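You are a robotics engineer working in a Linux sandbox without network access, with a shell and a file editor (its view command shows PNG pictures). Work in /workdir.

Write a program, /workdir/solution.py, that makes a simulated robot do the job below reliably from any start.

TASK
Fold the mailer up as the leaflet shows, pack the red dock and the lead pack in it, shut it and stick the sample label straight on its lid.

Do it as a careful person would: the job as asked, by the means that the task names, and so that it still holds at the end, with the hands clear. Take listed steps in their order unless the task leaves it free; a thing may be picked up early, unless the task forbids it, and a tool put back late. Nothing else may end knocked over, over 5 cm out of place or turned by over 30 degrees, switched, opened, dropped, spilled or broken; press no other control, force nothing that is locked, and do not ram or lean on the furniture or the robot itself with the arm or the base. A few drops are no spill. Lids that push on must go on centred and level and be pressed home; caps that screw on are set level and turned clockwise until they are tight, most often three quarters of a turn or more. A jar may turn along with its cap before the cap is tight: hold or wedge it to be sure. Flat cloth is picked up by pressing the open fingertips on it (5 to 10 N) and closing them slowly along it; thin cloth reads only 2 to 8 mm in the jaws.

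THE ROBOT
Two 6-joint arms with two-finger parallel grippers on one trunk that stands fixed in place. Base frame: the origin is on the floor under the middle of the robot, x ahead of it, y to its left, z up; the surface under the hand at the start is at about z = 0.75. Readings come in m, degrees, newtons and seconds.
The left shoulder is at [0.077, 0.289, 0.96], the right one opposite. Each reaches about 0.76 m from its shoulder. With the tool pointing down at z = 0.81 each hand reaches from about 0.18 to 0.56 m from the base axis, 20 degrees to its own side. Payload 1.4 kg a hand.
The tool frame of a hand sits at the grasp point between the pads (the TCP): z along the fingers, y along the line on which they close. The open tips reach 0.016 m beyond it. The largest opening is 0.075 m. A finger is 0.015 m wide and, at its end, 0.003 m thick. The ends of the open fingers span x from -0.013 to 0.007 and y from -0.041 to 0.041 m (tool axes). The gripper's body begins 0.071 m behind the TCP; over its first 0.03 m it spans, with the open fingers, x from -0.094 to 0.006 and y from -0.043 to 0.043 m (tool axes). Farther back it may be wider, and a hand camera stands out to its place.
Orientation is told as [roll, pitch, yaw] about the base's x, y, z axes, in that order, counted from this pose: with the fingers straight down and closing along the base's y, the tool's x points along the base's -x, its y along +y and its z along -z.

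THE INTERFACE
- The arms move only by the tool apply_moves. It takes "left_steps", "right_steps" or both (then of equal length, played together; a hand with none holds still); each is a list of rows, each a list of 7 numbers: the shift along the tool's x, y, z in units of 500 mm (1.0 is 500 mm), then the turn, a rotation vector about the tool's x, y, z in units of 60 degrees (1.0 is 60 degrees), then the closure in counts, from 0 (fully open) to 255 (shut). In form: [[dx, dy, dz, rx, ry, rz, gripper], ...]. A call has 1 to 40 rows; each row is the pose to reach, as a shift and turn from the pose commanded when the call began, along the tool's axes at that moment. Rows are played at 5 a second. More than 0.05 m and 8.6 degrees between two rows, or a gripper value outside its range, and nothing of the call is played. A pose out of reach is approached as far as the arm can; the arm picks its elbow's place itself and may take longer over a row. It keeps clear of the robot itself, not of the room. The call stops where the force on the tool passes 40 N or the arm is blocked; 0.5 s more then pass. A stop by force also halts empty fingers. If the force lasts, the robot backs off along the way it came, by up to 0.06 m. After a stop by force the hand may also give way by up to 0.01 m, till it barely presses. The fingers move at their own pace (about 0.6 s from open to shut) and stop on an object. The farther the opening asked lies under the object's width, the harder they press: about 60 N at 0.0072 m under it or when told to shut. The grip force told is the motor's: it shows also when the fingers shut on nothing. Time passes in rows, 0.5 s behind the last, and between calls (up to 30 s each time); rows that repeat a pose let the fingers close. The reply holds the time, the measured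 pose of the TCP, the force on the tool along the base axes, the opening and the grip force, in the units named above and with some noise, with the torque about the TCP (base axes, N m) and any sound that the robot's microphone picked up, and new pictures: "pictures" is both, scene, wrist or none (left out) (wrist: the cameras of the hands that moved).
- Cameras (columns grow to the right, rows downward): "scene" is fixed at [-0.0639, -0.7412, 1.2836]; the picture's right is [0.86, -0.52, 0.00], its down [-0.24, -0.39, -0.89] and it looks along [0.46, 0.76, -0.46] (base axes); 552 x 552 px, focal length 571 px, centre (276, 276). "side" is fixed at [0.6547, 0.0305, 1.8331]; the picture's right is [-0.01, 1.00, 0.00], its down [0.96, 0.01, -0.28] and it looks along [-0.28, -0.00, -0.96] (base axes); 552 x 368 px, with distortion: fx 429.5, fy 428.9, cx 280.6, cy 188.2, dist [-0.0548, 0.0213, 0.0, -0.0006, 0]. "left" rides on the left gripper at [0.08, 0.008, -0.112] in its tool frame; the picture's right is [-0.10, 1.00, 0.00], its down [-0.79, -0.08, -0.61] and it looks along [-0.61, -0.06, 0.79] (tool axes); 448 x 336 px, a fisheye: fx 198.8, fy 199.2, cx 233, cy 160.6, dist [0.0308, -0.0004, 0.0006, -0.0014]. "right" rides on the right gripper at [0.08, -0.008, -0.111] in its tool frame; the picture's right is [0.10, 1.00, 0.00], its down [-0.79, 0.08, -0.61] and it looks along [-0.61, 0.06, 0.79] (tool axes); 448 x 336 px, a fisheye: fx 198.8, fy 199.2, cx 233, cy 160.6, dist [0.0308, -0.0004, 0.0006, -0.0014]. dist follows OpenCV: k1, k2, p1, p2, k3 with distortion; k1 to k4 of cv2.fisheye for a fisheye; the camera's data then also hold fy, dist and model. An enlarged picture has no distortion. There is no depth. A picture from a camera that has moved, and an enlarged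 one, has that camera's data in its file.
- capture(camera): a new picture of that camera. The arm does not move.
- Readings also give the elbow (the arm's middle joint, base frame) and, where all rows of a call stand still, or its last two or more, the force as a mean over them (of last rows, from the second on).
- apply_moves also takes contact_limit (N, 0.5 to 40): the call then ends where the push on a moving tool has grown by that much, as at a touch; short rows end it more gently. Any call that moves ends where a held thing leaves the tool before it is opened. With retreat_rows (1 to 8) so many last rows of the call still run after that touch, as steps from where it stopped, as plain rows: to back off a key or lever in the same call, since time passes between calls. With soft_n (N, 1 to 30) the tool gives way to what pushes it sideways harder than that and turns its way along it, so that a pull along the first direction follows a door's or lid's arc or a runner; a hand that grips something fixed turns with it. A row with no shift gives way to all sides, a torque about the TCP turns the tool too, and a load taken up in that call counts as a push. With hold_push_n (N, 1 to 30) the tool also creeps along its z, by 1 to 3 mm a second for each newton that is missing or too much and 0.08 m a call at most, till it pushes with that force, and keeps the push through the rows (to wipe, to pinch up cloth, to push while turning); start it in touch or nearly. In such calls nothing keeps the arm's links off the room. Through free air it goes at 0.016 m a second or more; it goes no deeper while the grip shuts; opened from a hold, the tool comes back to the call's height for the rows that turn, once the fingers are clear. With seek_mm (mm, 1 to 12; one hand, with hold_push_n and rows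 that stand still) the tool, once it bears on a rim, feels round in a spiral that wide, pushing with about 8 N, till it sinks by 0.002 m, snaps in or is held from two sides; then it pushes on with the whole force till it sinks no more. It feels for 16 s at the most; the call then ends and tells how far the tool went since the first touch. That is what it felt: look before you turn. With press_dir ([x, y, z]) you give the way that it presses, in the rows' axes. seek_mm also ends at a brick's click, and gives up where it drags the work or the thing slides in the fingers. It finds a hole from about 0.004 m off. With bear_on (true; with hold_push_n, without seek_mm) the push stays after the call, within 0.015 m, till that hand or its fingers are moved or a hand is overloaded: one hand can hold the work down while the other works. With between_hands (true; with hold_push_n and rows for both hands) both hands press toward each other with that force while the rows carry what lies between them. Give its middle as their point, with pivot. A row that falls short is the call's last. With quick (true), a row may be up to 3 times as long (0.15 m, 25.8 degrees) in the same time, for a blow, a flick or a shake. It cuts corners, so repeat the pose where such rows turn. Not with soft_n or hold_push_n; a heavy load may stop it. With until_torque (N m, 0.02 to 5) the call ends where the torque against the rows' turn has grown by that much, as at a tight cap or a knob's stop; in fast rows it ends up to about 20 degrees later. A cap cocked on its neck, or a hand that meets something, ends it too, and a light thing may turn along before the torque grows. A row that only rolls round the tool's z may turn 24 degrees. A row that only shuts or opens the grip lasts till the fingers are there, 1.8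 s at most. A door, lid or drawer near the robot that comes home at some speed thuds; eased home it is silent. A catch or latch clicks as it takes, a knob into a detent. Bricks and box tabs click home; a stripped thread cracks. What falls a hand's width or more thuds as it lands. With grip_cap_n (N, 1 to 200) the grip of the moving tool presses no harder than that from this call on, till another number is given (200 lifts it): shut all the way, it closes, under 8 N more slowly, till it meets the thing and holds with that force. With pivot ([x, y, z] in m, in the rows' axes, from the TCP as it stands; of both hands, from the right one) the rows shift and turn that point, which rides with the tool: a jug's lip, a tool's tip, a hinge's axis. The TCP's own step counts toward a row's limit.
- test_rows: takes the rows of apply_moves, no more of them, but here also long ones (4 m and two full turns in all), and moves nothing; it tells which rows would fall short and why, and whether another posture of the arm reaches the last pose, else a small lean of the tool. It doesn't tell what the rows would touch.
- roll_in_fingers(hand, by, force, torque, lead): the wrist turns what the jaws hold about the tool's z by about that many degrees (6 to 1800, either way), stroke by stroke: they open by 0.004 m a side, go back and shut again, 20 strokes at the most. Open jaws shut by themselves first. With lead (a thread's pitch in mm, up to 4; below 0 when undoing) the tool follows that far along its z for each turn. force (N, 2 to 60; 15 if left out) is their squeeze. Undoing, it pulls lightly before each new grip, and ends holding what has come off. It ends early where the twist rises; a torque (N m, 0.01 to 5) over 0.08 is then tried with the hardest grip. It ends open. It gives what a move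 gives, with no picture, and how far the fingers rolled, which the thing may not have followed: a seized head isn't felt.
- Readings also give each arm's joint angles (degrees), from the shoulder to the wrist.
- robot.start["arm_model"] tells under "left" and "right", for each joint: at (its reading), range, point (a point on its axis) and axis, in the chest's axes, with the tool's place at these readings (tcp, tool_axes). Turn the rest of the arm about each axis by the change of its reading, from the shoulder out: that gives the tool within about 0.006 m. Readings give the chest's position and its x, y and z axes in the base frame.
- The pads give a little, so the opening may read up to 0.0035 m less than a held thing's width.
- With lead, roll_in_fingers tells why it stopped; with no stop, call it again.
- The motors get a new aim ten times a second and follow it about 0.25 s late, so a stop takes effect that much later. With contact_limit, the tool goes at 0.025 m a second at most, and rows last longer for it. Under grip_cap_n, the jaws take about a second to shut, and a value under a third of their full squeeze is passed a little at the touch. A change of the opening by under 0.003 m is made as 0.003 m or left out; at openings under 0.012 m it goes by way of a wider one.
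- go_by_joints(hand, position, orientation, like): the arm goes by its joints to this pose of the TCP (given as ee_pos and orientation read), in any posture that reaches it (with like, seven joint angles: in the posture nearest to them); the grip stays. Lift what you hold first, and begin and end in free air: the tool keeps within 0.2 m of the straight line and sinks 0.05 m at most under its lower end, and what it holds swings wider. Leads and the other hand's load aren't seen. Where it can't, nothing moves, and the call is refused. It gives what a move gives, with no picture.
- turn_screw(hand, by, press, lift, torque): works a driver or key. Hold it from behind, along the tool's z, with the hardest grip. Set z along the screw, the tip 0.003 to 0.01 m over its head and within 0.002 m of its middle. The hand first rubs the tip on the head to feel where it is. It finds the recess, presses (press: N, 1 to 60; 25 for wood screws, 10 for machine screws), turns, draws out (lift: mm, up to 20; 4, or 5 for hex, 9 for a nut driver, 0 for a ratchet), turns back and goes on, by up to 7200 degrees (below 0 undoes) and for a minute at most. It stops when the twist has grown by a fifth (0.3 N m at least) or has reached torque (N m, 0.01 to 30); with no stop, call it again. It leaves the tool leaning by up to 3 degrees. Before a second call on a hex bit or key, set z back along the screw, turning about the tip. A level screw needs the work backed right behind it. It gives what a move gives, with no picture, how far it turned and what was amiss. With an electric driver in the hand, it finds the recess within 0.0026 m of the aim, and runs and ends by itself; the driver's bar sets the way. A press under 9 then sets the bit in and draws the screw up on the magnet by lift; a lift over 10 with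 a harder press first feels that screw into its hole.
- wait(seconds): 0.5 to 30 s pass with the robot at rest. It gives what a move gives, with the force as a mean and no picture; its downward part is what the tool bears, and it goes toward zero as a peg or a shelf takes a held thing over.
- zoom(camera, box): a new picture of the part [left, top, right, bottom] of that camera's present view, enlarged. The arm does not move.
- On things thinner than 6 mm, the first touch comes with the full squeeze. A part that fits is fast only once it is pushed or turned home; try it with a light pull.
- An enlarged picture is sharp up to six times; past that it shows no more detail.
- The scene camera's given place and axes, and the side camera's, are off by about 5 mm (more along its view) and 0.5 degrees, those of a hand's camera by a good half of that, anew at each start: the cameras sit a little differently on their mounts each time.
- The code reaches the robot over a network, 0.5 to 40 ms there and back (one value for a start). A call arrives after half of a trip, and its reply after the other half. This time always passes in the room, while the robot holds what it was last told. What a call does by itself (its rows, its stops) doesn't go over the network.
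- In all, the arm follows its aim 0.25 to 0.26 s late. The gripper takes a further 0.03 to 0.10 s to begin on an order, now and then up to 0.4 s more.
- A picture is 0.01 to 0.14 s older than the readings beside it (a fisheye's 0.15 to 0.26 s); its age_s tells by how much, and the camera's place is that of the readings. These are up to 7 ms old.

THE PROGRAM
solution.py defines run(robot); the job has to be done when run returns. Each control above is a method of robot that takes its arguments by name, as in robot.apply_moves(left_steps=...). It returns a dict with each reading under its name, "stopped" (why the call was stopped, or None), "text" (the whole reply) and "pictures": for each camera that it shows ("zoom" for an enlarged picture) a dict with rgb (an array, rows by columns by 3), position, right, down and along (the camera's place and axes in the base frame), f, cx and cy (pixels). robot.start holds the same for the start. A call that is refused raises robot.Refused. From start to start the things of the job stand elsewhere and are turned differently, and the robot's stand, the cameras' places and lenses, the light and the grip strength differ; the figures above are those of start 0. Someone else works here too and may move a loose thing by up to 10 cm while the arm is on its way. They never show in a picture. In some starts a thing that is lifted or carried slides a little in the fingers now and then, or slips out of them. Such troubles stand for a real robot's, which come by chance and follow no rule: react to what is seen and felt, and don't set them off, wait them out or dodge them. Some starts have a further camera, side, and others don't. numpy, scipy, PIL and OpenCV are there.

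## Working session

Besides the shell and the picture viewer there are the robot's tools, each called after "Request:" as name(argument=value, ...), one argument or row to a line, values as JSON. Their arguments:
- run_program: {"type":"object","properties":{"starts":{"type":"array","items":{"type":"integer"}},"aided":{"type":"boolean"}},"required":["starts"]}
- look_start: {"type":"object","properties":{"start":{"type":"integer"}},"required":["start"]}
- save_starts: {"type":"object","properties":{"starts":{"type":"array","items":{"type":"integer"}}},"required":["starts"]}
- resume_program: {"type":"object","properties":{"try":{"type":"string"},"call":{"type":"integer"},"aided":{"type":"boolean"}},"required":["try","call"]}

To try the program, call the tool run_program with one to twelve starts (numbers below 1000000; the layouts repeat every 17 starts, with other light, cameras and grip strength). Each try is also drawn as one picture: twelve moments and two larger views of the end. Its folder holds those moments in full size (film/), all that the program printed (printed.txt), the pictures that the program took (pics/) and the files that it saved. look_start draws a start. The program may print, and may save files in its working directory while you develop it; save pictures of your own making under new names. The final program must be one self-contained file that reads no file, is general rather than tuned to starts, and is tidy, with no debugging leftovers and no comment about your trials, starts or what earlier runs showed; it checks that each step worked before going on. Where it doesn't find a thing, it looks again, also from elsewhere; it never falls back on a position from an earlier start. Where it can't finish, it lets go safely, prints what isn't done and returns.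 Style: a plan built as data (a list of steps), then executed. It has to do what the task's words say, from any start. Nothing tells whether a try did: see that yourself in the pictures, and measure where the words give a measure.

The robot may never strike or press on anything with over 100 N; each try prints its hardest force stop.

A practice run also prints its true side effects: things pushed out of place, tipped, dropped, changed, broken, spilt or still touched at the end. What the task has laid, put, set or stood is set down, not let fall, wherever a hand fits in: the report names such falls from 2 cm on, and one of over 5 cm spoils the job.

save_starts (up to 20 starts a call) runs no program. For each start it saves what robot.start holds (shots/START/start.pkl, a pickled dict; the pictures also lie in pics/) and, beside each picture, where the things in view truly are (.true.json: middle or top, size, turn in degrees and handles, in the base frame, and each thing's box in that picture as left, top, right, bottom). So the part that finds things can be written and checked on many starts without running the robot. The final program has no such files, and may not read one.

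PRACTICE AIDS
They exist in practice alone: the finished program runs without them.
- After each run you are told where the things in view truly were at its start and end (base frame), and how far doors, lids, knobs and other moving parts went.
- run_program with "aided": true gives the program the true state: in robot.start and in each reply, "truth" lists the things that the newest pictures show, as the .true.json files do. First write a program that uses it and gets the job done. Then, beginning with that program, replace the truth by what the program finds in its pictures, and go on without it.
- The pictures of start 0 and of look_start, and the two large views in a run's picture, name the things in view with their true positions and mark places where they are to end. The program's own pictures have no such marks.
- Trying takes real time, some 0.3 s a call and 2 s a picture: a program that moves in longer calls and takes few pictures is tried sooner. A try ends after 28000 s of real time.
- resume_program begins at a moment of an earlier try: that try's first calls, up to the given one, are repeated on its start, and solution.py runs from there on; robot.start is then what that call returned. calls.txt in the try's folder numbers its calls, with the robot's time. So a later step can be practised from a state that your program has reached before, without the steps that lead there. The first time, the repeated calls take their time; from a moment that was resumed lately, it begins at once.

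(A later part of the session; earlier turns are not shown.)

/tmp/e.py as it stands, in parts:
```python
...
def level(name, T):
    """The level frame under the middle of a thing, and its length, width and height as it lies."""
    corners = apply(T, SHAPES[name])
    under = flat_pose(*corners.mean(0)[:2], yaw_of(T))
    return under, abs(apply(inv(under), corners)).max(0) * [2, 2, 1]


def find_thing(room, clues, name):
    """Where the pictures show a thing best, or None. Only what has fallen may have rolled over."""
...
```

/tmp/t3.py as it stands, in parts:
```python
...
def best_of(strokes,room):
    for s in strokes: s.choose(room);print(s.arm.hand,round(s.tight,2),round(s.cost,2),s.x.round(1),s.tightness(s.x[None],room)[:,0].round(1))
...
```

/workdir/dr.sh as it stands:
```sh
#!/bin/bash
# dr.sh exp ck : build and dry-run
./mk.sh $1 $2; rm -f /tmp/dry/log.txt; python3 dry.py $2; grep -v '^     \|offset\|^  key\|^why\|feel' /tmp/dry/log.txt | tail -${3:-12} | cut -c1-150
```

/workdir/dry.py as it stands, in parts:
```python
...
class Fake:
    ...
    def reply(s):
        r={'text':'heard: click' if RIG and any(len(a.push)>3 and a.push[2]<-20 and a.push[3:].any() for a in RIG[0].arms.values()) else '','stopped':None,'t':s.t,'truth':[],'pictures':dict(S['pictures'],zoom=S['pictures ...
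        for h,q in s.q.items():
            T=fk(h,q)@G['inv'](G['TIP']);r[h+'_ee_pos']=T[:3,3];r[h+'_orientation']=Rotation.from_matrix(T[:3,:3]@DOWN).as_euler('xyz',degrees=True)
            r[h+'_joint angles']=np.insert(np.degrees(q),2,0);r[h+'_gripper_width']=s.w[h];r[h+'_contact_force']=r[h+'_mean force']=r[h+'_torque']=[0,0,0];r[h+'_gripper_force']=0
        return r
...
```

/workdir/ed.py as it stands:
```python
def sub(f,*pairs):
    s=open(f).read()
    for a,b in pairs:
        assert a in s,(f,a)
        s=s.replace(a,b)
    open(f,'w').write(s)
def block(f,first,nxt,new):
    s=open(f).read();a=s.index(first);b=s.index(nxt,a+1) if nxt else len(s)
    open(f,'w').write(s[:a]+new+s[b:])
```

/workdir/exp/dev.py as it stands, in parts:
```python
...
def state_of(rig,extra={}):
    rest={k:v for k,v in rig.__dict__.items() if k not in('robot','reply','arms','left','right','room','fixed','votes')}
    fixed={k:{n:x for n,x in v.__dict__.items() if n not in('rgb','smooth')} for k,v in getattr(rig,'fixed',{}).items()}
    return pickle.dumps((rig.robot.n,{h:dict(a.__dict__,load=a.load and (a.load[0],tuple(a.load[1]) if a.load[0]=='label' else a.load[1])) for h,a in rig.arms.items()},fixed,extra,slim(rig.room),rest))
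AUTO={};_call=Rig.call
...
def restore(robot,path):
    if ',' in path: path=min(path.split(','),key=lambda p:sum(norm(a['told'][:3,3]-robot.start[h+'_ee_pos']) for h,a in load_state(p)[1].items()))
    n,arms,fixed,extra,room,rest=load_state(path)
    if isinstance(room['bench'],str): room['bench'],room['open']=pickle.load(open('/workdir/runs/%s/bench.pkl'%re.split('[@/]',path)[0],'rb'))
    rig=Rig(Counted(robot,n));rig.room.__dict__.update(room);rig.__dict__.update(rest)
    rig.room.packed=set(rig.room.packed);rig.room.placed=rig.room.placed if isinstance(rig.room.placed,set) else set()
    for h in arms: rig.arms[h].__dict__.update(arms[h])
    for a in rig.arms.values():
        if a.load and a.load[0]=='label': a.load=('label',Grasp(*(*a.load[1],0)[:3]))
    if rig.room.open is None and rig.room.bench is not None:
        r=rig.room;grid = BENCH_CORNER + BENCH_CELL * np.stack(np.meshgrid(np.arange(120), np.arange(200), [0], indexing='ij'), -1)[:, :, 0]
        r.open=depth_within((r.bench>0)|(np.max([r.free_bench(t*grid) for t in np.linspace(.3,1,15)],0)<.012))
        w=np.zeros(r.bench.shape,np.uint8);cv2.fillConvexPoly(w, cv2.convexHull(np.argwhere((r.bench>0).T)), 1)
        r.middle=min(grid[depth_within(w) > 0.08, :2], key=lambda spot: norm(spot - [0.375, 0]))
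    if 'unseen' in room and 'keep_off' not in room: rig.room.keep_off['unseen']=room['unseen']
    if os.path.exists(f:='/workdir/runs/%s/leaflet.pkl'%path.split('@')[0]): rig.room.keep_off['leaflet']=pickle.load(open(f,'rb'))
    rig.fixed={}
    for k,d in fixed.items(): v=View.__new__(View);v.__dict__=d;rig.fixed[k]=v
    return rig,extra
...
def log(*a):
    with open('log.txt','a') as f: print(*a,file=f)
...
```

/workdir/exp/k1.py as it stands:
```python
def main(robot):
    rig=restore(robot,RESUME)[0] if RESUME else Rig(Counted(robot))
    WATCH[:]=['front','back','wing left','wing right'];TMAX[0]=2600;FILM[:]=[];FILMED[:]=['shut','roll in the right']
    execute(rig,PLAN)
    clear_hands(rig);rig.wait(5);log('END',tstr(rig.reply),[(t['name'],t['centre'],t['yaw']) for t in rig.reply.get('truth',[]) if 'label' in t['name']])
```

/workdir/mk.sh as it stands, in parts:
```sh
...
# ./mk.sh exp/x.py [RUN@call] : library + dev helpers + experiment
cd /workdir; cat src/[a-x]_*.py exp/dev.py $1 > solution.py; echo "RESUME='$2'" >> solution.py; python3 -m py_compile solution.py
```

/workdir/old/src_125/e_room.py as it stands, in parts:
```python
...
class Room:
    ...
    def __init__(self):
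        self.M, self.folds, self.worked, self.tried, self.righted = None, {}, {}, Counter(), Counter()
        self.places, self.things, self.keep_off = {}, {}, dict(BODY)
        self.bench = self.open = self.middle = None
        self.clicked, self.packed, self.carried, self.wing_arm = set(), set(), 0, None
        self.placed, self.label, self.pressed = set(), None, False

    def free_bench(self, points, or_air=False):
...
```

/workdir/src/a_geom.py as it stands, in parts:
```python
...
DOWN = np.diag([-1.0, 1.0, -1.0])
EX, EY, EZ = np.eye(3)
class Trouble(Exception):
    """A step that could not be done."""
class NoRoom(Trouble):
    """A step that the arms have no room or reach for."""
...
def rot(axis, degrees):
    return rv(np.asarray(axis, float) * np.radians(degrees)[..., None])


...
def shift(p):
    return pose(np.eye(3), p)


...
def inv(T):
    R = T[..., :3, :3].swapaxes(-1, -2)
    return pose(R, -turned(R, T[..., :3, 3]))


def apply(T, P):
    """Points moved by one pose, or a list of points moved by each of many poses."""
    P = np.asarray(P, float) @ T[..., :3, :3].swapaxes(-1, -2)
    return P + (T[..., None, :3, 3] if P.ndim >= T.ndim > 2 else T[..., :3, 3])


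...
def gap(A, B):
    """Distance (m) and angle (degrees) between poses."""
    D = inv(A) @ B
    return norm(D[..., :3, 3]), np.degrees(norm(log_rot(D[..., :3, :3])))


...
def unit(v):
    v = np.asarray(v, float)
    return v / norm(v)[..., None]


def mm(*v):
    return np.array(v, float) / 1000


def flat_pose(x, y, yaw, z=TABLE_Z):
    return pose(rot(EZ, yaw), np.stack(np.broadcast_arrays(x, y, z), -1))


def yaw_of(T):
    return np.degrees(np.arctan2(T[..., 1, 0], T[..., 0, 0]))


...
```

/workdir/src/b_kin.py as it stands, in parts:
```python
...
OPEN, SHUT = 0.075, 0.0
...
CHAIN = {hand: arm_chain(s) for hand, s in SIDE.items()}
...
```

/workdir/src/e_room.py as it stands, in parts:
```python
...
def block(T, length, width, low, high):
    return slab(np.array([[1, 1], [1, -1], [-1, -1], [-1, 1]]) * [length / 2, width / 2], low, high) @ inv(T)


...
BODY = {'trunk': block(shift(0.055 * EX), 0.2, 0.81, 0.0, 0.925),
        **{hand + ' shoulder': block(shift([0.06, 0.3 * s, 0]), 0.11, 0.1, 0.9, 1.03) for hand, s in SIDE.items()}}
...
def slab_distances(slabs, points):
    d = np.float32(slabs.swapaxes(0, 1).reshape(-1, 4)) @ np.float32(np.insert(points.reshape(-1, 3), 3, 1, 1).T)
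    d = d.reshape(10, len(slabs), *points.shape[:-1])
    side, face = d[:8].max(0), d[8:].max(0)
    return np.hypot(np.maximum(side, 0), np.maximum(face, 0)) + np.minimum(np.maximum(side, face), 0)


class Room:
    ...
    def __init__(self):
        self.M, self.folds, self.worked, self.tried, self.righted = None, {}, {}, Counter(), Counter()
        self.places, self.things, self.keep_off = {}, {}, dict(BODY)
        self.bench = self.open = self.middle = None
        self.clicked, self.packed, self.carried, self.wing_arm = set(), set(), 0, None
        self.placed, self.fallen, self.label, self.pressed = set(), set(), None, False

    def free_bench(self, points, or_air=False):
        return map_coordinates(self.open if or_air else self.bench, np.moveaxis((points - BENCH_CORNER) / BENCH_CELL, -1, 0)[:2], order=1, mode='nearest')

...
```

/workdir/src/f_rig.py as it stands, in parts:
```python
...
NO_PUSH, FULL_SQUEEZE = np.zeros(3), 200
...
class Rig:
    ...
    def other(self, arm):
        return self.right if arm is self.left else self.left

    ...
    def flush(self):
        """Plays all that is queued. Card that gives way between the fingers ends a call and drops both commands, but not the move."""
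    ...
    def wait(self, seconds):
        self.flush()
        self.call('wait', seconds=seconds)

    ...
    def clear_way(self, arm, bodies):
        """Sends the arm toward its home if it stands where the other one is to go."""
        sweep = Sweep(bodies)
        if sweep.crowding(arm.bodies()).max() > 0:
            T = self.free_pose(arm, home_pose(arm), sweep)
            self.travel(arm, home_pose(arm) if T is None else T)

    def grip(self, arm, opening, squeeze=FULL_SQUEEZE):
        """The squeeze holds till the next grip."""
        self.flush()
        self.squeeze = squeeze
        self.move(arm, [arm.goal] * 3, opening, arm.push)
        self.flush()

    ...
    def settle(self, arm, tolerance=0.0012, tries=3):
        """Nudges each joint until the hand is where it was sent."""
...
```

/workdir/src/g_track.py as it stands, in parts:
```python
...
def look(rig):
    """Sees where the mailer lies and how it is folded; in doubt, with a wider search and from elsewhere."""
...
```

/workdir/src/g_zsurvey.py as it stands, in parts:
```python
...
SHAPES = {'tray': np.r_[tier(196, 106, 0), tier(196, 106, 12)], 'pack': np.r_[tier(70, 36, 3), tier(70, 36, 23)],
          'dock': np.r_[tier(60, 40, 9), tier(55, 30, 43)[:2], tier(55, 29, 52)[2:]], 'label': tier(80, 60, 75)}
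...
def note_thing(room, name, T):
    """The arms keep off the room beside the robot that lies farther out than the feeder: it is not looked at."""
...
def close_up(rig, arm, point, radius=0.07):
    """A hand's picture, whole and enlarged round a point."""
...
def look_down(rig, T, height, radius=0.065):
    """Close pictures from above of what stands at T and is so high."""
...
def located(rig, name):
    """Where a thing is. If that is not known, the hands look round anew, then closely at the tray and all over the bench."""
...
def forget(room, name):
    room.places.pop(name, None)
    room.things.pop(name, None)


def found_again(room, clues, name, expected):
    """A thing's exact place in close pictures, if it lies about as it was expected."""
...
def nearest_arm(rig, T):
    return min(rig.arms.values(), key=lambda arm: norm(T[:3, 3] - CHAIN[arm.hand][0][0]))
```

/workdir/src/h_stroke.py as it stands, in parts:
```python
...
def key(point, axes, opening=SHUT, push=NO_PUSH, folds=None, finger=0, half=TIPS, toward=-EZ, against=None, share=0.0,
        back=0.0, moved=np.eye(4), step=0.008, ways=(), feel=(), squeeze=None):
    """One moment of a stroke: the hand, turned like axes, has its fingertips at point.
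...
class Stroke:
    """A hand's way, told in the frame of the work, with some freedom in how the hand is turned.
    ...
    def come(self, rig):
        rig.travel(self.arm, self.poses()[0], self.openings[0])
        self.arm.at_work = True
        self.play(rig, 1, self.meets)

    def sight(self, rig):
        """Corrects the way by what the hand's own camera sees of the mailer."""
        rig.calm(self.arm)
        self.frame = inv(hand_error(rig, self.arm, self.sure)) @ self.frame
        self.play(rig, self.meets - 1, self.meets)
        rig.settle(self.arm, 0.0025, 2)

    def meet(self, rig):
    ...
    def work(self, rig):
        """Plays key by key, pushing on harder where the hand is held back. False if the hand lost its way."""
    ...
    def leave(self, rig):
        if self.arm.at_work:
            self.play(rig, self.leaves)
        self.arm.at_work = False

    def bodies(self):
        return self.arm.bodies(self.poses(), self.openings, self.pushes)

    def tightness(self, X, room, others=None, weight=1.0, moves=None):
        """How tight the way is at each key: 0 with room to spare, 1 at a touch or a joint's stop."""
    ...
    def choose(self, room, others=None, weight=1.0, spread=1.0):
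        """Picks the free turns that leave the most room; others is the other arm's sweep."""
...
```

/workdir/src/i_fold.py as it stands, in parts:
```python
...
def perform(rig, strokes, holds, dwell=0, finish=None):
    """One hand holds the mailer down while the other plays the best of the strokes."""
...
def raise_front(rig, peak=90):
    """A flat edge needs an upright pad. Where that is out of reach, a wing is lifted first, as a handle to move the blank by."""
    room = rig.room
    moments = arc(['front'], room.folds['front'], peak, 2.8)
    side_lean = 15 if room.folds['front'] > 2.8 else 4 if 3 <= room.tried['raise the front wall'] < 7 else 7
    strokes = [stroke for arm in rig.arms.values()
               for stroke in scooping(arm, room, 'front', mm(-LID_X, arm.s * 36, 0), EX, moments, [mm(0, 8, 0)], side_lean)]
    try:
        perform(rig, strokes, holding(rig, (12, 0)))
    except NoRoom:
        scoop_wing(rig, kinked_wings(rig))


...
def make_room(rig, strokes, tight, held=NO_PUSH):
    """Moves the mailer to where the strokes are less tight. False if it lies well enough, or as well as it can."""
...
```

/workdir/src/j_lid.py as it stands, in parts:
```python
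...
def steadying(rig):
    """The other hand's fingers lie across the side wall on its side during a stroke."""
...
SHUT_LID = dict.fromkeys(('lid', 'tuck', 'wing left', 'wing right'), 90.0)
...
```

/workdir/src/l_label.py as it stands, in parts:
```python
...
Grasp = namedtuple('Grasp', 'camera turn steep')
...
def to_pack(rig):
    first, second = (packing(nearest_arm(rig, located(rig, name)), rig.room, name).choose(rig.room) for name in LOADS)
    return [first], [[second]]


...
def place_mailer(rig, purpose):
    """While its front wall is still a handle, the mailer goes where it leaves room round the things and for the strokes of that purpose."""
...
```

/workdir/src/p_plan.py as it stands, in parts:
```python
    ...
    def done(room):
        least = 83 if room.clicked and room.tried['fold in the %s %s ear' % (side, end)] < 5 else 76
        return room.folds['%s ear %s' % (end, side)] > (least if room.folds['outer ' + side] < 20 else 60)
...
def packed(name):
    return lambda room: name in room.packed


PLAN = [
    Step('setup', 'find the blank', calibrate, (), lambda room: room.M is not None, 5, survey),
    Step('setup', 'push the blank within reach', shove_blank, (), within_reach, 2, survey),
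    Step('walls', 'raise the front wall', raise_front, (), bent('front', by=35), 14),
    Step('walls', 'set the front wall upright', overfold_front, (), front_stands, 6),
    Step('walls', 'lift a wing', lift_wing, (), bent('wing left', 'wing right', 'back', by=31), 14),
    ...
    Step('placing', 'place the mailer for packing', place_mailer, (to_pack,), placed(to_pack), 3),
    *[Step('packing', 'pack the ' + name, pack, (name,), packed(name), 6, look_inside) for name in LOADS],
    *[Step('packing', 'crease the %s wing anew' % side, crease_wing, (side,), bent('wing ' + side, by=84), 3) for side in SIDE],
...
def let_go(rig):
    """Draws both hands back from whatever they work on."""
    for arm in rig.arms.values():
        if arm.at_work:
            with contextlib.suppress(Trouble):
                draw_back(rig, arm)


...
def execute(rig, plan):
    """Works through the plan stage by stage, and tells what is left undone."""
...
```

View /workdir/v/a.png

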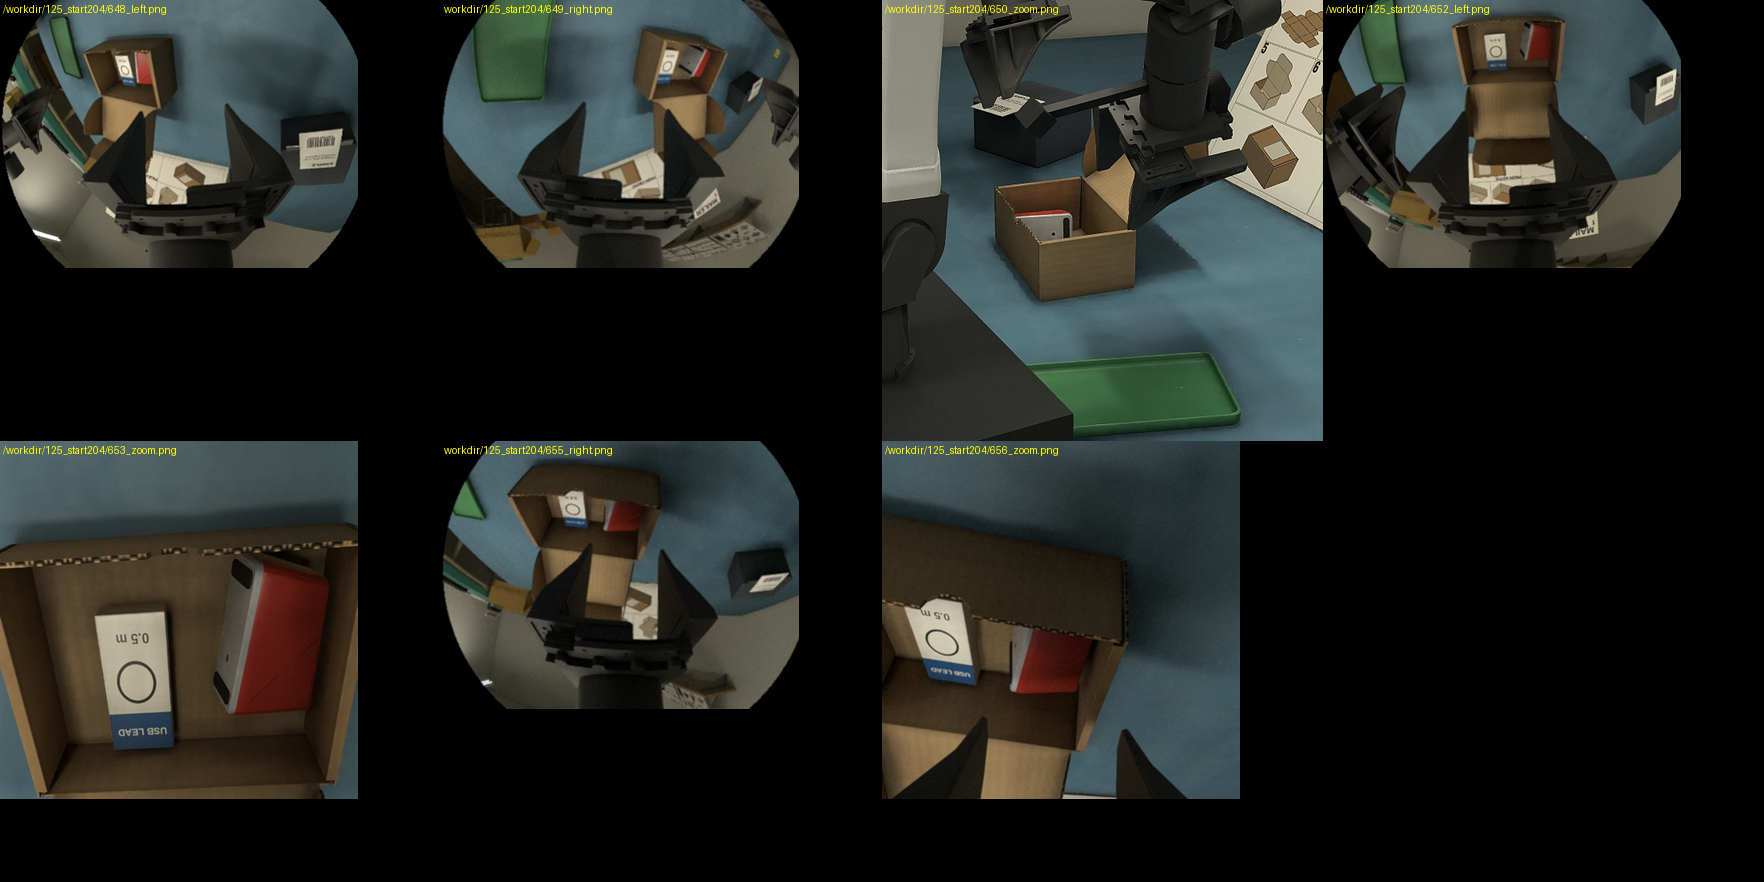

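```bash
cd /workdir && grep -n "^def " src/i_fold.py | sed -n 14,60p | tr '\n' ' '; sed -n '/^def best_place/,/^def shove/p' src/i_fold.py | head -120; grep -n "def flat_pose" -A6 src/a_geom.py; grep -n "FINGER" -A4 src/b_kin.py | head -24
```

```text
149:def scoop_wing(rig, arms): 153:def raise_front(rig, peak=90): 166:def lift_wing(rig): 186:def kink_side(rig, side): 194:def pinching(arm, room, panel, point, inward, moments, turn, ending=None, first=None, opening=0.024): 214:def back_strokes(arm, room, peak=151, lid=-97): 221:def raise_back(rig): 227:def on_face(room, panel, spot, folds): 233:def pressing(arm, room, panel, spot, peak, force, axes, slide=(), reach=0.07, freedom=1.0, lead=15, beside=()): 251:def overfold_front(rig, peak=147): 258:def fold_ear(rig, end, side, peak=152): 275:def righting(arm, room, end): 288:def right_wall(rig, end): 293:def tip_back(rig): 310:def from_above(room, panel, spot, camera, lean, folds=None): 318:def handles(rig): 325:def freeing(room): 333:def carry(rig, M): 354:def from_shoulders(M): 359:def unease(room, places, held=NO_PUSH): 374:def shove_blank(rig): 393:def best_place(room, strokes, tight, also=(), leeway=1.0, held=NO_PUSH): 432:def make_room(rig, strokes, tight, held=NO_PUSH): 442:def side_folds(side, outer, rolled): 455:def rolling(arm, room, side, half_up): 499:def gripping_front(rig, force=14): 514:def roll_side(rig, side): def best_place(room, strokes, tight, also=(), leeway=1.0, held=NO_PUSH):
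    """Where the mailer lies free and one of the strokes has room, and also one of each further list, near where both hands work at ease.

    Gives that place, its cost, and the cost of staying so tight."""
    middle, scale = [*room.middle, 0], leeway * np.array([0.04, 0.05, 8])
    here = (np.r_[room.M[:2, 3], yaw_of(room.M)] - middle) / scale

    def place(X):
        return flat_pose(*(middle + scale * X[..., :3]).T)

    def cramped(stroke, X, choices):
        landings = [room.free_bench(apply(place(X), k['point'])) for k in stroke.keys if len(k['feel']) == 1]
        off_bench = sum(np.maximum((0.012 - landing) / 0.005, 0) ** 2 for landing in landings)
        return 20 * stroke.tightness(choices, room, moves=place(X) @ inv(room.M)).max(0) ** 2 + off_bench

    def lying(X):
        further = sum(np.min([cramped(stroke, X, np.tile(stroke.x, (len(X), 1))) for stroke in group], 0) for group in also)
        return unease(room, middle + scale * X, held) + 20 * np.log1p((X ** 2).sum(1) / 20) + further

    def improved(stroke, x):
        """Searches the place alone, the stroke's free turns alone, and then both."""
        for free, spread in ((np.arange(len(x)) < 3, 1.5), (np.arange(len(x)) >= 3, 0.9), (1, 0.4)):
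            def cost(changes):
                X = x + free * changes
                return lying(X[:, :3]) + cramped(stroke, X, X[:, 3:]) + 10 * X[:, 3:] ** 2 @ stroke.price
            lowest, change = search(cost, len(x), count=18, rounds=3, spread=spread)
            x = x + free * change
        return lowest, stroke, x
    first = search(lying, 3, here / 2, count=20, rounds=4, spread=1.5)[1]
    found = [(0, stroke, np.r_[first, stroke.x / 2]) for stroke in strokes]
    for enough in (5, 8, 14, np.inf):
        found = sorted((improved(stroke, x) for _, stroke, x in found), key=lambda result: result[0])[:2]
        lowest, _, x = found[0]
        if lowest < enough:
            break
    log('   place', round(lowest, 1), round(lying(here[None])[0], 1), round(tight, 2), place(x)[:2, 3], round(yaw_of(place(x))))  # DEV
    return place(x), lowest, lying(here[None])[0] + 20 * tight ** 2


def make_room(rig, strokes, tight, held=NO_PUSH):
    """Moves the mailer to where the strokes are less tight. False if it lies well enough, or as well as it can."""
    if tight < (0.9 if rig.room.placed else 0.6) or rig.room.carried >= 2 + 2 * (tight > 0.9) or not handles(rig):
        return False
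    M, lowest, staying = best_place(rig.room, strokes, tight if tight > 0.9 else min(stroke.tight for stroke in strokes), held=held)
    if better := lowest < staying - 1.5 and max(np.divide(gap(M, rig.room.M), (0.012, 4))) > 1:
        carry(rig, M)
    return better


def side_folds(side, outer, rolled):
    top = max(12, rolled - 125)
    return {'outer ' + side: outer, 'top ' + side: top, 'inner ' + side: rolled - top}


# Lifting a side: the outer wall's angle, both upper creases', the hand's lean outward, the opening (mm), and the push inward and upward.
LIFTING = [(4, 60, 32, 0, 0.9, 1.6), (26, 56, 32, 0, 0.6, 1.2), (50, 54, 34, 30, 0.4, 0.8), (72, 54, 38, 64, 0.3, 0.2), (86, 60, 40, 64, 0.6, -0.8)]
# Rolling it in: both upper creases, the outer fingertip's height, the hand's lean outward and toward the robot, the opening, and the push.
ROLLING = [(73, 50, 32, 23, 58, 1.5, -1.6), (91, 49, 20, 24, 52, 1.8, -2), (112, 43, 10, 27, 46, 1.8, -2.2),
           (137, 30, 5, 31, 36, 1.6, -2.4), (157, 17, 0, 35, 26, 1.2, -2.4), (180, 16, 0, 36, 2, 1.2, -2)]
PALM = mm(5, 0, -76)


def rolling(arm, room, side, half_up):
    """One finger gets under the kinked side flap and lifts it. The other one then keeps the outer wall up while the jaws roll the flap in.

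    They squeeze the inner wall against the ears, where the slot is, and the palm presses the tab home.
    A flap that is half up already is taken from behind."""
    s, inner = SIDE[side], 'inner ' + side
    outer, rolled, inward = room.folds['outer ' + side], room.folds['top ' + side] + room.folds[inner], -s * EY
    home = dict.fromkeys(side_folds(side, 90, 180), 90.0)

    def axes(outward, backward):
        return rot(-s * EX, outward) @ rot(-EY, backward) @ DOWN

    def lifting(a, b, outward, opening, push, lift):
        folds, r = side_folds(side, a, max(b, rolled + 22)), np.interp(rolled, [35, 60], [44, 32])
        return key(axes=axes(outward, 23), opening=opening / 1000, finger=-s, half=PAD, folds=folds, push=push * inward + lift * EZ,
                   ways=[inward, EZ], share=1 - a / 90, **on_face(room, inner, mm(0, s * (INNER_Y + r), 0), folds))

    def backing(a, b, height, outward, backward, opening, push, lift):
        folds, x = side_folds(side, a, b), np.interp(backward, [23, 38], [0, 18])
        return key(axes=axes(outward, backward), opening=opening / 1000, finger=s, half=PAD, folds=folds, push=push * inward + lift * EZ,
                   ways=[inward, EZ][int(a > 86):], **on_face(room, 'outer ' + side, mm(x, s * (TOP_Y - 64 + height), 0), folds))

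    def astride(y, z, opening, out=0.0, down=0.0, **more):
        push = np.r_[-out * inward - down * EZ, np.cross(axes(0, 38) @ PALM, -down * EZ)]
        return key(mm(18, s * y, z), axes(0, 38), opening, push, home, -s, NO_PUSH, **more)
    if half_up:
        behind = dict(backing(outer - 8, rolled, 48, 44, 23, 58, 0, 0), folds={})
        parts = [[dict(behind, back=0.06)], [dict(behind, back=0.01)],
                 [dict(backing(a, rolled, 50, 44, 23, 58, push, 0), ways=inward[None])
                  for a, push in ((56, 0.7), (70, 1.5), (82, 2), (88, 2.2), (88, 2.2)) if a > min(outer, 90) - 8]]
    else:
        edge = apply(panel_pose(room, inner), mm(0, s * 213, 0))
        low = dict(axes=axes(30, 23), point=edge - np.clip(0.019, 0.5 * edge[2], 0.7 * edge[2]) * EZ, share=1)
        before = dict(low, point=low['point'] - 0.012 * inward)
        parts = [[key(back=0.06, **before), key(back=0.012, step=0.012, **before)],
                 [key(step=0.003, **before)] * 2 + [key(push=inward, **dict(low, point=low['point'] + 0.018 * inward))],
                 [lifting(*row) for row in LIFTING if row[0] > outer]]
    firm = np.interp(max(room.folds['front'], room.folds['back']), [79, 87], [0.3, 1])      # only upright walls stop the outer wall
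    parts[2] += [backing(90, *row, firm * push, lift) for *row, push, lift in ROLLING]
    parts[2] += [astride(77, z, 0.002, out, down, step=0.002, squeeze=8) for z, out, down in [(15, 0, 0), (10, 0, 6), (9, 0, 16), (9, 0, 26)]]
    parts.append([astride(*row, step=0.012) for row in [(72, 14, 0.013), (66, 22, 0.026), (66, 90, 0.026)]])
    return Stroke(arm, room.M, parts, ((), [15 * EY, 3 * EX, 10 * EZ]), ('bench', 'front ear ' + side, 'back ear ' + side, *home), (), 0.11)


def gripping_front(rig, force=14):
    """The other hand takes the front wall from above and bears down on it during a stroke."""
    def hold(stroke):
        room, arm, holds, states = rig.room, rig.other(stroke.arm), [], [k['folds'] for k in stroke.keys]
        for camera in (EY, -EY):
            def at(folds=None, **more):
                return key(**from_above(room, 'front', mm(-94, arm.s * 36, 0.8), camera, -0.5 * arm.s * EY, folds), **more)
            parts = ([at(opening=0.024, back=back) for back in (0.04, 0.0)], [at()] * 4 + [at(push=-force * EZ)],
                     [at(folds, push=-force * EZ) for folds in states[stroke.works:stroke.leaves][::-4]],
                     [at(states[-1])] + [at(states[-1], opening=0.024, back=back, step=0.01) for back in (0.0, 0.0, 0.04)])
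            holds.append(Stroke(arm, room.M, parts, ([12 * panel_pose(room, 'front')[:3, 2]], ()), ('front',), [mm(0, 6, 0)], 0.04))
        return best_of(holds, room, Sweep(stroke.bodies()))
    return hold

95:def flat_pose(x, y, yaw, z=TABLE_Z):
96-    return pose(rot(EZ, yaw), np.stack(np.broadcast_arrays(x, y, z), -1))
97-
98-
99-def yaw_of(T):
100-    return np.degrees(np.arctan2(T[..., 1, 0], T[..., 0, 0]))
101-
90:FINGER = np.concatenate([beads((3, 1.3, -3), (2, 3, -28), (2.5, 4.5), 4), beads((-3, 1.3, -3), (-13, 3, -28), (2.5, 4.5), 4),
91-                         beads((-1, 5, -42), (-5, 10, -66), (7, 12), 3), beads((-23, 5, -42), (-62, 10, -68), (7, 12), 4),
92-                         beads((-82, 11, -83), (-8, 11, -83), 14, 4)])
93-HAND = np.concatenate([beads((-45, 0, -150), (-45, 0, -125), 34, 2), beads((84, 0, -135), (84, 0, -135), 21, 1),
94-                       beads((5, 0, -150), (52, 0, -141), 11, 3), beads((-85, 0, -115), (-85, 0, -115), 24, 1)]
--
98:RADII = np.concatenate([FINGER, FINGER, HAND, *LINKS.values()])[:, 3]
99:FROM_TIP = np.r_[-FINGER[:, 2], -FINGER[:, 2], -HAND[:, 2], np.full(sum(map(len, LINKS.values())), 0.2)]
100-
101-
102-def arm_balls(hand, q, opening):
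103-    """Centres of the arm's balls."""
--
105:    finger = FINGER[:, :3] + np.asarray(opening, float)[..., None, None] * EY / 2
106-    tool = T[..., 5, :, :] @ CHAIN[hand][2]
107-    return np.concatenate([apply(tool, finger), apply(tool, finger * [1, -1, 1]), apply(tool, HAND[:, :3])]
108-                          + [apply(T[..., j, :, :], balls[:, :3] * [1, SIDE[hand], 1]) for j, balls in LINKS.items()], -2)
109-
```

```bash
cd /workdir && for r in 120_start200 120_start196 120_start188; do grep -n -B2 -A14 '## pack the dock' runs/$r/log.txt | cut -c1-60 | tr '\n' '|'; echo; done; sed -n 513,522p runs/120_start200/calls.txt | cut -c1-100; python3 - <<'E'
import json,glob
for f in glob.glob('/workdir/shots/0/pics/*scene.true.json'):
    for t in json.load(open(f))['things']:
        if t['name'] in('red dock','lead pack'): print(t)
E
```

```text
316-   inside pack [  5.7 -26.7] 178.9|317-   find dock 3.8|318:## pack the dock|319-   plan right 26 0.0 [0.]|320-   find dock 0.3|321-   close [ 2.4 -1. ] 0.9|322-   load 40.8 21.2|323-   plan right 0.0 [0.]|324-   load 40.8 21.2|325-   near 0.74 [-1.8  1.   1.3] [-0.4  0.3 -0. ]|326-     3 @530 [-0.  0. -1.] []  [] 90/89/98/96 w 41 30|327-== @537 t943 q0.76/1 back=90 BEL=90 BER=90 front=90 FEL=|328-   find pack 0.9|329-   inside pack [  4.5 -26.1] 179.0|330-   find dock 0.3|331-   inside dock [11.7 23.2] 0.2|332-## place the mailer for the label|
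312-   inside pack [  6.6 -27.2] -1.5|313-   find dock 1.6|314:## pack the dock|315-   plan right 26 0.0 [0.]|316-   find dock 0.1|317-   close [-2.6 -1.4] 0.6|318-   load 40.0 26.0|319-   plan right 0.0 [0.]|320-   load 40.0 24.9|321-   near 0.79 [-0.9  0.5 -0.2] [-0.4 -0.2 -0.2]|322-     3 @535 [ 1.  1. -4.] []  [] 90/89/91/96 w 40 30|323-== @542 t943 q0.78/1 back=90 BEL=90 BER=90 front=90 FEL=|324-   find pack 3.6|325-   inside pack [  6.1 -25.8] -1.2|326-   find dock 0.4|327-   inside dock [ 7.3 22.6] -0.3|328-## place the mailer for the label|
317-   inside pack [  3.4 -25.5] -0.6|318-   find dock 3.0|319:## pack the dock|320-   plan right 26 0.0 [0.]|321-   find dock 0.6|322-   close [-0.7 -0. ] 5.4|323-   load 40.7 21.7|324-   plan right 0.0 [0.]|325-   load 40.7 22.1|326-   near 0.78 [ 1.  -0.9 -0.1] [-0.5  0.1 -0.2]|327-     3 @540 [ 2.  0. -2.] []  [] 90/89/97/96 w 41 30|328-== @547 t950 q0.82/1 back=90 BEL=90 BER=90 front=90 FEL=|329-   find pack 2.1|330-   inside pack [  3.7 -26.1] -0.5|331-   find dock 0.3|332-   inside dock [ 2.8 22.5] 176.4|333-## place the mailer for the label|
513 911.2 s capture
514 911.3 s zoom
515 912.7 s wait
516 915.1 s apply_moves
517 915.1 s capture
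518 915.1 s zoom
519 919.4 s apply_moves
520 919.4 s capture
521 919.4 s zoom
522 921.8 s apply_moves
{'name': 'red dock', 'centre': [0.244, -0.265, 0.778], 'size': [0.044, 0.066, 0.048], 'yaw': -106.0, 'tilt': 0, 'foot_top_z': [0.754, 0.802], 'box': [256, 396, 312, 449]}
{'name': 'lead pack', 'centre': [0.332, -0.296, 0.764], 'size': [0.036, 0.07, 0.02], 'yaw': -112.0, 'tilt': 0, 'foot_top_z': [0.754, 0.774], 'box': [323, 403, 382, 438]}
```

```bash
cd /workdir && cat > src/k_pack.py <<'E'


# ---------------------------------------------------------------- packing
PACKING_LEAN, GRIPPED = 26, -0.018
# A thing's width and height as it lies, the force of the grip, its seat in the mailer, and how far the hand leans that holds it.
Load = namedtuple('Load', 'name width height force seat lean', defaults=[PACKING_LEAN])
LOADS = {load.name: load for load in (Load('pack', 0.036, 0.022, 14, mm(3, -25, 0)), Load('dock', 0.041, 0.049, 25, mm(3, 27, 0)))}


def lying(rig, name):
    """The level frame under a thing, and the load that it makes as it lies."""
    load, T = LOADS[name], located(rig, name)
    return level(name, T)[0], load if T[2, 2] > 0.5 else load._replace(width=load.height, height=load.width)


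def in_mailer(room, T):
    return (abs((inv(room.M) @ T)[:2, 3]) < mm(50, 75)).all()


def across_load(load, lift, slack=GRIPPED, aside=0.0, **more):
    return key([-0.0105, aside, 0.45 * load.height + lift], rot(-EY, load.lean) @ DOWN, load.width + slack, half=NO_PUSH, **more)


def taking(arm, T, load, slack=0.024):
    at = partial(across_load, load)
    parts = [at(0.075, slack)], [at(0.04, slack, step=0.012), at(0, slack)], [], [at(0.02), at(0.085, step=0.014)]
    return Stroke(arm, T, parts, ([6 * EX], ()), (load.name, 'tray', 'bench'), reach=0.045, sure=0.5)


def take(rig, name):
    """The hand looks at the thing from right above it, and takes it across its short side, leaning as it must in the mailer if it can."""
    room, (T, load) = rig.room, lying(rig, name)
    room.things.pop(name, None)
    for lean, slack in product((PACKING_LEAN, 12, 38, -2, 50, -16), (0.024, 0.014)):
        load = load._replace(lean=lean)
        stroke = best_of([taking(arm, T @ flat_pose(0, 0, turn, 0), load, slack) for arm in rig.arms.values() for turn in (0, 180)], room)
        if stroke.tight < 0.8:
            break
    else:
        raise NoRoom('no hand gets at the ' + name)
    arm, middle = stroke.arm, 0.45 * load.height * EZ
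    log('   plan', arm.hand, lean, slack, load.width, round(stroke.tight, 2), stroke.x.round(1))  # DEV
    rig.clear_way(rig.other(arm), stroke.bodies())
    stroke.come(rig)
    if in_mailer(room, T):
        stroke.sight(rig)
    else:
        stroke.frame = found_again(room, close_up(rig, arm, apply(T, middle)), name, stroke.frame)
    stroke.meet(rig)
    rig.settle(arm, 0.0025, 1)
    rig.grip(arm, load.width + GRIPPED, load.force)
    arm.load, arm.load_line = (name, load), apply(inv(arm.goal) @ stroke.frame, [middle + x * EX for x in (-0.02, 0, 0.02)])
    forget(room, name)
    stroke.leave(rig)
    check_load(rig, arm)


def check_load(rig, arm):
    rig.flush()
    name = arm.load[0]
    log('   load', round(arm.width * 1e3, 1), rig.reply[arm.hand + '_gripper_force'])  # DEV
    if arm.width < arm.opening + 0.002:
        arm.load, rig.room.fallen[name] = None, True
        rig.grip(arm, OPEN)
        raise Trouble('the %s is not in the hand' % name)


def carrier(rig, name):
    return next((arm for arm in rig.arms.values() if arm.load and arm.load[0] == name), None)


def putting(arm, T, load):
    """The thing comes in from the side, is set down and let go."""
    at = partial(across_load, load)
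    parts = ([at(0.088, aside=0.12 * arm.s * (load.lean == PACKING_LEAN)), at(0.085, step=0.02)], [at(0.012, step=0.012)], [at(-0.004, step=0.004)],
             [at(-0.002, 0.009)] * 3 + [at(0.085, 0.009, step=0.014)])
    return Stroke(arm, T, parts, ([1 * EX], ()), ('bench',), sure=0.5)


def packing(arm, room, load):
    return putting(arm, room.M @ shift(load.seat), load)


def putting_aside(arm, room):
    """Puts the load on a free place of the bench that the hand reaches at ease, turned away from its shoulder."""
    yaw, reach = (v.ravel() for v in np.meshgrid(np.arange(-60, 61, 5), np.arange(0.3, 0.46, 0.03)))
    T, load = flat_pose(*CHAIN[arm.hand][0][0, :2], yaw) @ shift(reach[:, None] * EX), arm.load[1]
    slabs = np.array([BODY['trunk'], *room.things.values(), block(room.M @ shift(0.05 * EX), 0.24, 0.2, 0, 0.1)])
    free = np.minimum(room.free_bench(T[:, :3, 3]), slab_distances(slabs, T[:, :3, 3]).min(0))
    bare = copy.copy(room)
    bare.M = None
    tight = np.max([stroke.tightness(np.zeros((len(T), 1)), bare, moves=T).max(0)
                    for stroke in (putting(arm, np.eye(4), load), taking(arm, np.eye(4), load._replace(lean=PACKING_LEAN)))], 0)
    return putting(arm, T[(np.minimum(free, 0.075) - abs(yaw) / 6000 - 0.03 * tight ** 4).argmax()], load)


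def set_down(rig, stroke, into_mailer=False):
    room, arm, name = rig.room, stroke.arm, stroke.arm.load[0]
    log('   plan', arm.hand, round(stroke.tight, 2), stroke.x.round(1))  # DEV
    rig.clear_way(rig.other(arm), stroke.bodies())
    stroke.come(rig)
    check_load(rig, arm)
    if into_mailer:
        stroke.sight(rig)
    stroke.meet(rig)
    if not stroke.work(rig):
        raise Trouble('the %s does not go down' % name)
    slipped, arm.load = arm.width < arm.opening + 0.002, None
    if slipped or name in room.fallen:
        room.fallen[name] = slipped
    stroke.leave(rig)
    note_thing(room, name, stroke.frame)
    rig.grip(arm, OPEN)


def dragging(arm, room, T, load):
    """Shut fingertips draw a thing in the mailer toward its seat."""
    foot = (inv(room.M) @ T)[:3, 3]
    way = unit(load.seat - foot)

    def at(lift, along, push=0.0, **more):
        return key(foot + along * way + (load.height + lift) * EZ, rot(-EY, 12) @ DOWN, push=-push * EZ, **more)
    parts = ([at(0.1, -0.004), at(0.06, -0.004)], [at(0.008, -0.004), at(-0.002, -0.004, 3, step=0.002, feel=[EZ]), at(-0.002, -0.004, 6)],
             [at(-0.002, along, 6, step=0.003, ways=way) for along in (0.007, 0.018)], [at(0.01, 0.018), at(0.1, 0.018, step=0.014)])
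    return Stroke(arm, room.M, parts, ([14 * EY, 8 * EX, 20 * EZ], ()), (), sure=0.5)


def get_at(rig, name):
    """Draws a thing away from the wall that it lies against, or takes the mailer away from it."""
    room, (T, load) = rig.room, lying(rig, name)
    try:
        if in_mailer(room, T):
            perform(rig, [dragging(arm, room, T, load) for arm in rig.arms.values()], steadying(rig))
        else:
            place_mailer(rig, to_pack)
    finally:
        forget(room, name)


def pack(rig, name):
    """A thing that had to be taken with another lean is first set down where it can be taken anew."""
    if not carrier(rig, name):
        try:
            take(rig, name)
        except NoRoom:
            return get_at(rig, name)
    room, arm = rig.room, carrier(rig, name)
    if arm.load[1].lean != PACKING_LEAN:
        return set_down(rig, putting_aside(arm, room).choose(room))
    stroke = packing(arm, room, arm.load[1]).choose(room)
    if stroke.tight < 0.9 or not make_room(rig, [stroke], stroke.tight):
        set_down(rig, stroke, True)


def look_inside(rig):
    """Notes what lies in the mailer, clear of the wings and the tuck. What has fallen in is set down anew, if that can be done."""
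    look(rig)
    room, clues = rig.room, look_down(rig, rig.room.M, 0.02)
    for name in LOADS:
        if not carrier(rig, name) and (T := find_thing(room, clues, name)) is not None and gap(T, room.M)[0] < 0.15:
            log('   inside', name, ((inv(room.M) @ level(name, T)[0])[:2, 3] * 1e3).round(1), yaw_of(inv(room.M) @ T).round(1), T[2, 2].round(1))  # DEV
            note_thing(room, name, T)
            room.packed.discard(name)
            clear = (abs(apply(inv(room.M) @ T, SHAPES[name]) - mm(11, 0, 0))[:, :2] < mm(50, 63)).all()
            if clear and not (room.fallen.get(name) and room.tried['pack the ' + name] < 7):
                room.packed.add(name)
                forget(room, name)


def look_at_lid(rig):
    """The open box's rim can pass for a shut lid, but not while the dock is to be seen."""
    room = rig.room
    look(rig)
    if room.folds['lid'] > 80 and find_thing(room, look_down(rig, room.M, 0.02), 'dock') is not None:
        room.folds['lid'], room.worked = 0.0, dict(SHUT_LID)
        look(rig)
E
PYTHONPATH=. python3 - <<'E'
from ed import *
sub('src/e_room.py',("self.placed, self.fallen, self.label, self.pressed = set(), set(), None, False","self.placed, self.label, self.pressed = set(), None, False\n        self.fallen = {}        # for each thing that has left the fingers, whether it still lies as it fell"))
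sub('src/l_label.py',("""    first, second = (packing(nearest_arm(rig, located(rig, name)), rig.room, name).choose(rig.room) for name in LOADS)
    return [first], [[second]]""","""    room = rig.room
    strokes = [[packing(nearest_arm(rig, located(rig, name)), room, load).choose(room)] for name, load in LOADS.items() if name not in room.packed]
    return strokes[0], strokes[1:]"""))
sub('src/p_plan.py',("packed(name), 6, look_inside","packed(name), 9, look_inside"))
E
head -30 src/a_geom.py; sed -n 318,372p src/i_fold.py
```

```text
import contextlib
import copy
import re
from collections import Counter, namedtuple

import numpy as np
import cv2
from scipy.ndimage import map_coordinates
from scipy.optimize import least_squares
from scipy.spatial import ConvexHull
from scipy.spatial.transform import Rotation

# ---------------------------------------------------------------- geometry
TABLE_Z = 0.75
DOWN = np.diag([-1.0, 1.0, -1.0])
EX, EY, EZ = np.eye(3)


class Trouble(Exception):
    """A step that could not be done."""


class NoRoom(Trouble):
    """A step that the arms have no room or reach for."""


def rv(v):
    """Rotation matrices of rotation vectors."""
    v = np.array(v, float)
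    return Rotation.from_rotvec(v.reshape(-1, 3)).as_matrix().reshape(v.shape + (3,))
def handles(rig):
    """The raised panels that a hand can move the mailer by."""
    return [(arm, panel, spot) for arm in rig.arms.values()
            for panel, spot, least in (('front', mm(-96, arm.s * 28, 0.8), 35), ('wing ' + arm.hand, mm(170, arm.s * 104, 0.8), 26))
            if not arm.load and rig.room.folds[panel] > least and rig.room.folds['lid' if panel == 'front' else 'back'] < 15]


def freeing(room):
    """The first move of a mailer whose edge may lie under the tray: straight away from it, or the tray would swing along."""
    rim = placed_edges(all_poses(room.M, room.folds), slice(None))[0]
    if 'tray' not in room.things or (apart := slab_distances(room.things['tray'][None], rim)[0]).min() > 0.006:
        return []
    return [shift(0.018 * unit((rim[apart.argmin()] - room.places['tray'][:3, 3]) * [1, 1, 0]) @ room.M[:3, :3])]


def carry(rig, M):
    """Slides the mailer to another place, or as far toward it as a hand reaches."""
    room = rig.room
    room.carried, room.righted, first = room.carried + 1, Counter(), freeing(room)
    for share in (1, 0.6, 0.3):
        moves, strokes = [*first, *blend(first[0] if first else np.eye(4), inv(room.M) @ M, [share / 2, share])], []
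        for arm, panel, spot in handles(rig):
            crease = PANELS[panel][2]
            for camera in (crease, -crease):
                pads = from_above(room, panel, spot, camera, at_ease(arm, room.M, spot, 0.3)[:, 2])
                there = dict(pads, moved=moves[-1], folds={'floor': moves[-1]})
                parts = ([key(opening=0.024, back=back, **pads) for back in (0.06, 0.0)], [key(**pads)] * 4,
                         [key(ways=[EX, EY], **dict(pads, moved=D, folds={'floor': D})) for D in moves],
                         [key(**there)] + [key(opening=0.024, back=back, step=0.01, **there) for back in (0.0, 0.0, 0.06)])
                strokes.append(Stroke(arm, room.M, parts, ([15 * panel_pose(room, panel)[:3, 2]], ()), (panel,), reach=0.04))
        if (stroke := best_of(strokes, room)).tight < 0.85:
            break
    play_alone(rig, stroke)
    room.M = room.M @ moves[-1]


def from_shoulders(M):
    """How far the mailer lies from the farther shoulder."""
    return np.max([norm((M[..., :3, 3] - CHAIN[hand][0][0])[..., :2]) for hand in SIDE], 0)


def unease(room, places, held=NO_PUSH):
    """How badly the mailer lies at each place (x, y, yaw): near things, also on its way there, off the bench or out of reach. Its flaps may overhang if they must."""
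    rim, feet = placed_edges(all_poses(np.eye(4), room.folds), slice(None, None, 2))[0], [mm(-FLOOR_X, 0, 0), mm(0, FLOOR_Y, 0), mm(0, -FLOOR_Y, 0)]
    fixtures, here, M = np.array([BODY['trunk'], *room.things.values()]), np.r_[room.M[:2, 3], yaw_of(room.M)], flat_pose(*places.T)

    def from_things(places):
        return slab_distances(fixtures, apply(flat_pose(*places.T), rim[None])).min((0, 2))
    near_here = 0.022 - from_things(here[None])[0]
    apart = np.min([from_things(places)] + [from_things(here + t * (places - here)) + max(near_here - 0.025 * t, 0) for t in (0.15, 0.3, 0.5, 0.75)], 0)
    off_bench, in_doubt = ((0.018 - (room.free_bench(apply(M, rim[None]), or_air) + 0.3 * rim[:, 2]).min(1)) / 0.005 for or_air in (False, True))
    lacking = [(0.022 - apart) / 0.008, (0.01 - apart) / 0.002, np.maximum(np.minimum(off_bench, 3), in_doubt),
               (0.025 - room.free_bench(apply(M, [feet])).min(1)) / 0.005, (np.maximum(from_shoulders(M), from_shoulders(M @ shift(held))) - 0.6) / 0.02]
    return (np.maximum(lacking, 0) ** 2).sum(0)
```

```bash
cd /workdir && sed -i 's/def lying(rig, name)/def as_it_lies(rig, name)/; s/rig.room, lying(rig, name)/rig.room, as_it_lies(rig, name)/' src/k_pack.py && PYTHONPATH=. python3 - <<'E'
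from ed import *
sub('src/a_geom.py',("from collections import Counter, namedtuple\n","from collections import Counter, namedtuple\nfrom functools import partial\nfrom itertools import product\n"))
sub('exp/dev.py',("tuple(a.load[1]) if a.load[0]=='label' else a.load[1]","tuple(a.load[1])"),("        if a.load and a.load[0]=='label': a.load=('label',Grasp(*(*a.load[1],0)[:3]))\n","        if a.load: a.load=('label',Grasp(*(*a.load[1],0)[:3])) if a.load[0]=='label' else (a.load[0],Load(*a.load[1]))\n"))
E
cat > exp/drop1.py <<'E'
def truth_line(rig):
    r=rig.reply;M=LASTM[0];out=[]
    for cam in('left','right'):
        for t in rig.robot.capture(camera=cam).get('truth',[]):
            if t['name'] in('red dock','lead pack') and t['name'] not in [o[0] for o in out]: out.append((t['name'],(apply(inv(LASTM[0]),t['centre'])*1e3).round().tolist(),round(t['yaw']+90-float(yaw_of(LASTM[0]))),t['tilt']))
    log('TRUE',*out)
def drop(rig,name,x,y,yaw=0):
    room=rig.room
    if name in room.packed:
        room.fallen[name]=True;room.tried['pack the '+name]=0;look_inside(rig)
    take(rig,name);arm=carrier(rig,name)
    s=putting(arm,room.M@flat_pose(x/1e3,y/1e3,yaw,0),arm.load[1]).choose(room);s.keys[0]=s.keys[1]
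    rig.clear_way(rig.other(arm), s.bodies());s.come(rig)
    rig.grip(arm,arm.load[1].width+0.006);rig.wait(1);rig.grip(arm,OPEN);arm.load=None;room.fallen[name]=True;let_go(rig)
    room.tried['pack the '+name]=1;look_inside(rig);truth_line(rig)
def main(robot):
    rig=restore(robot,RESUME)[0];TMAX[0]=9e9
    for case in CASES:
        log('#### CASE',case,'@',rig.robot.n)
        drop(rig,*case)
        execute(rig,[s for s in PLAN if s.name.startswith('pack the')]);truth_line(rig)
        if len(rig.room.packed)<2: break
CASES=[('dock',3,27),('dock',3,49),('dock',3,108),('dock',3,64)]
E
./dr.sh exp/k1.py 120_start200@515 14; ./dr.sh exp/drop1.py 120_start200@515 14
```

```text
dry ok, t=21 
== @527 t21 q0.00/0 back=90 BEL=90 BER=90 front=90 FEL=90 FER=90 IL=90 IR=90 lid=-60 OL=90 OR=90 TL=90 TR=90 tuck=65 WL=99 WR=99 M 383 -4 1
ent call last):
  File "solution.py", line 3053, in run
    try: main(robot)
  File "solution.py", line 3070, in main
    execute(rig,PLAN)
  File "solution.py", line 2896, in execute
    attempt(rig, step)
  File "solution.py", line 2885, in attempt
    step.check(rig)
  File "solution.py", line 2562, in look_inside
    if not carrier(rig, name) and (T := find_thing(room, clues, name)) is not None and gap(T, room.M)[0] < 0.15:
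TypeError: <lambda>() takes 2 positional arguments but 3 were given

dry ok, t=0 
#### CASE ('dock', 3, 27) @ 515
   plan right 26 0.024 0.041 0.0 [0.]
olution.py", line 3053, in run
    try: main(robot)
  File "solution.py", line 3086, in main
    drop(rig,*case)
  File "solution.py", line 3077, in drop
    take(rig,name);arm=carrier(rig,name)
  File "solution.py", line 2450, in take
    stroke.frame = found_again(room, close_up(rig, arm, apply(T, middle)), name, stroke.frame)
  File "solution.py", line 1533, in found_again
    if (T := find_thing(room, clues, name)) is None:
TypeError: <lambda>() takes 2 positional arguments but 3 were given
```

```bash
cd /workdir && grep -n "find_thing" dry.py | cut -c1-260
```

```text
38:G['find_thing']=lambda c,name:RIG[0].room.places.get(name)
```

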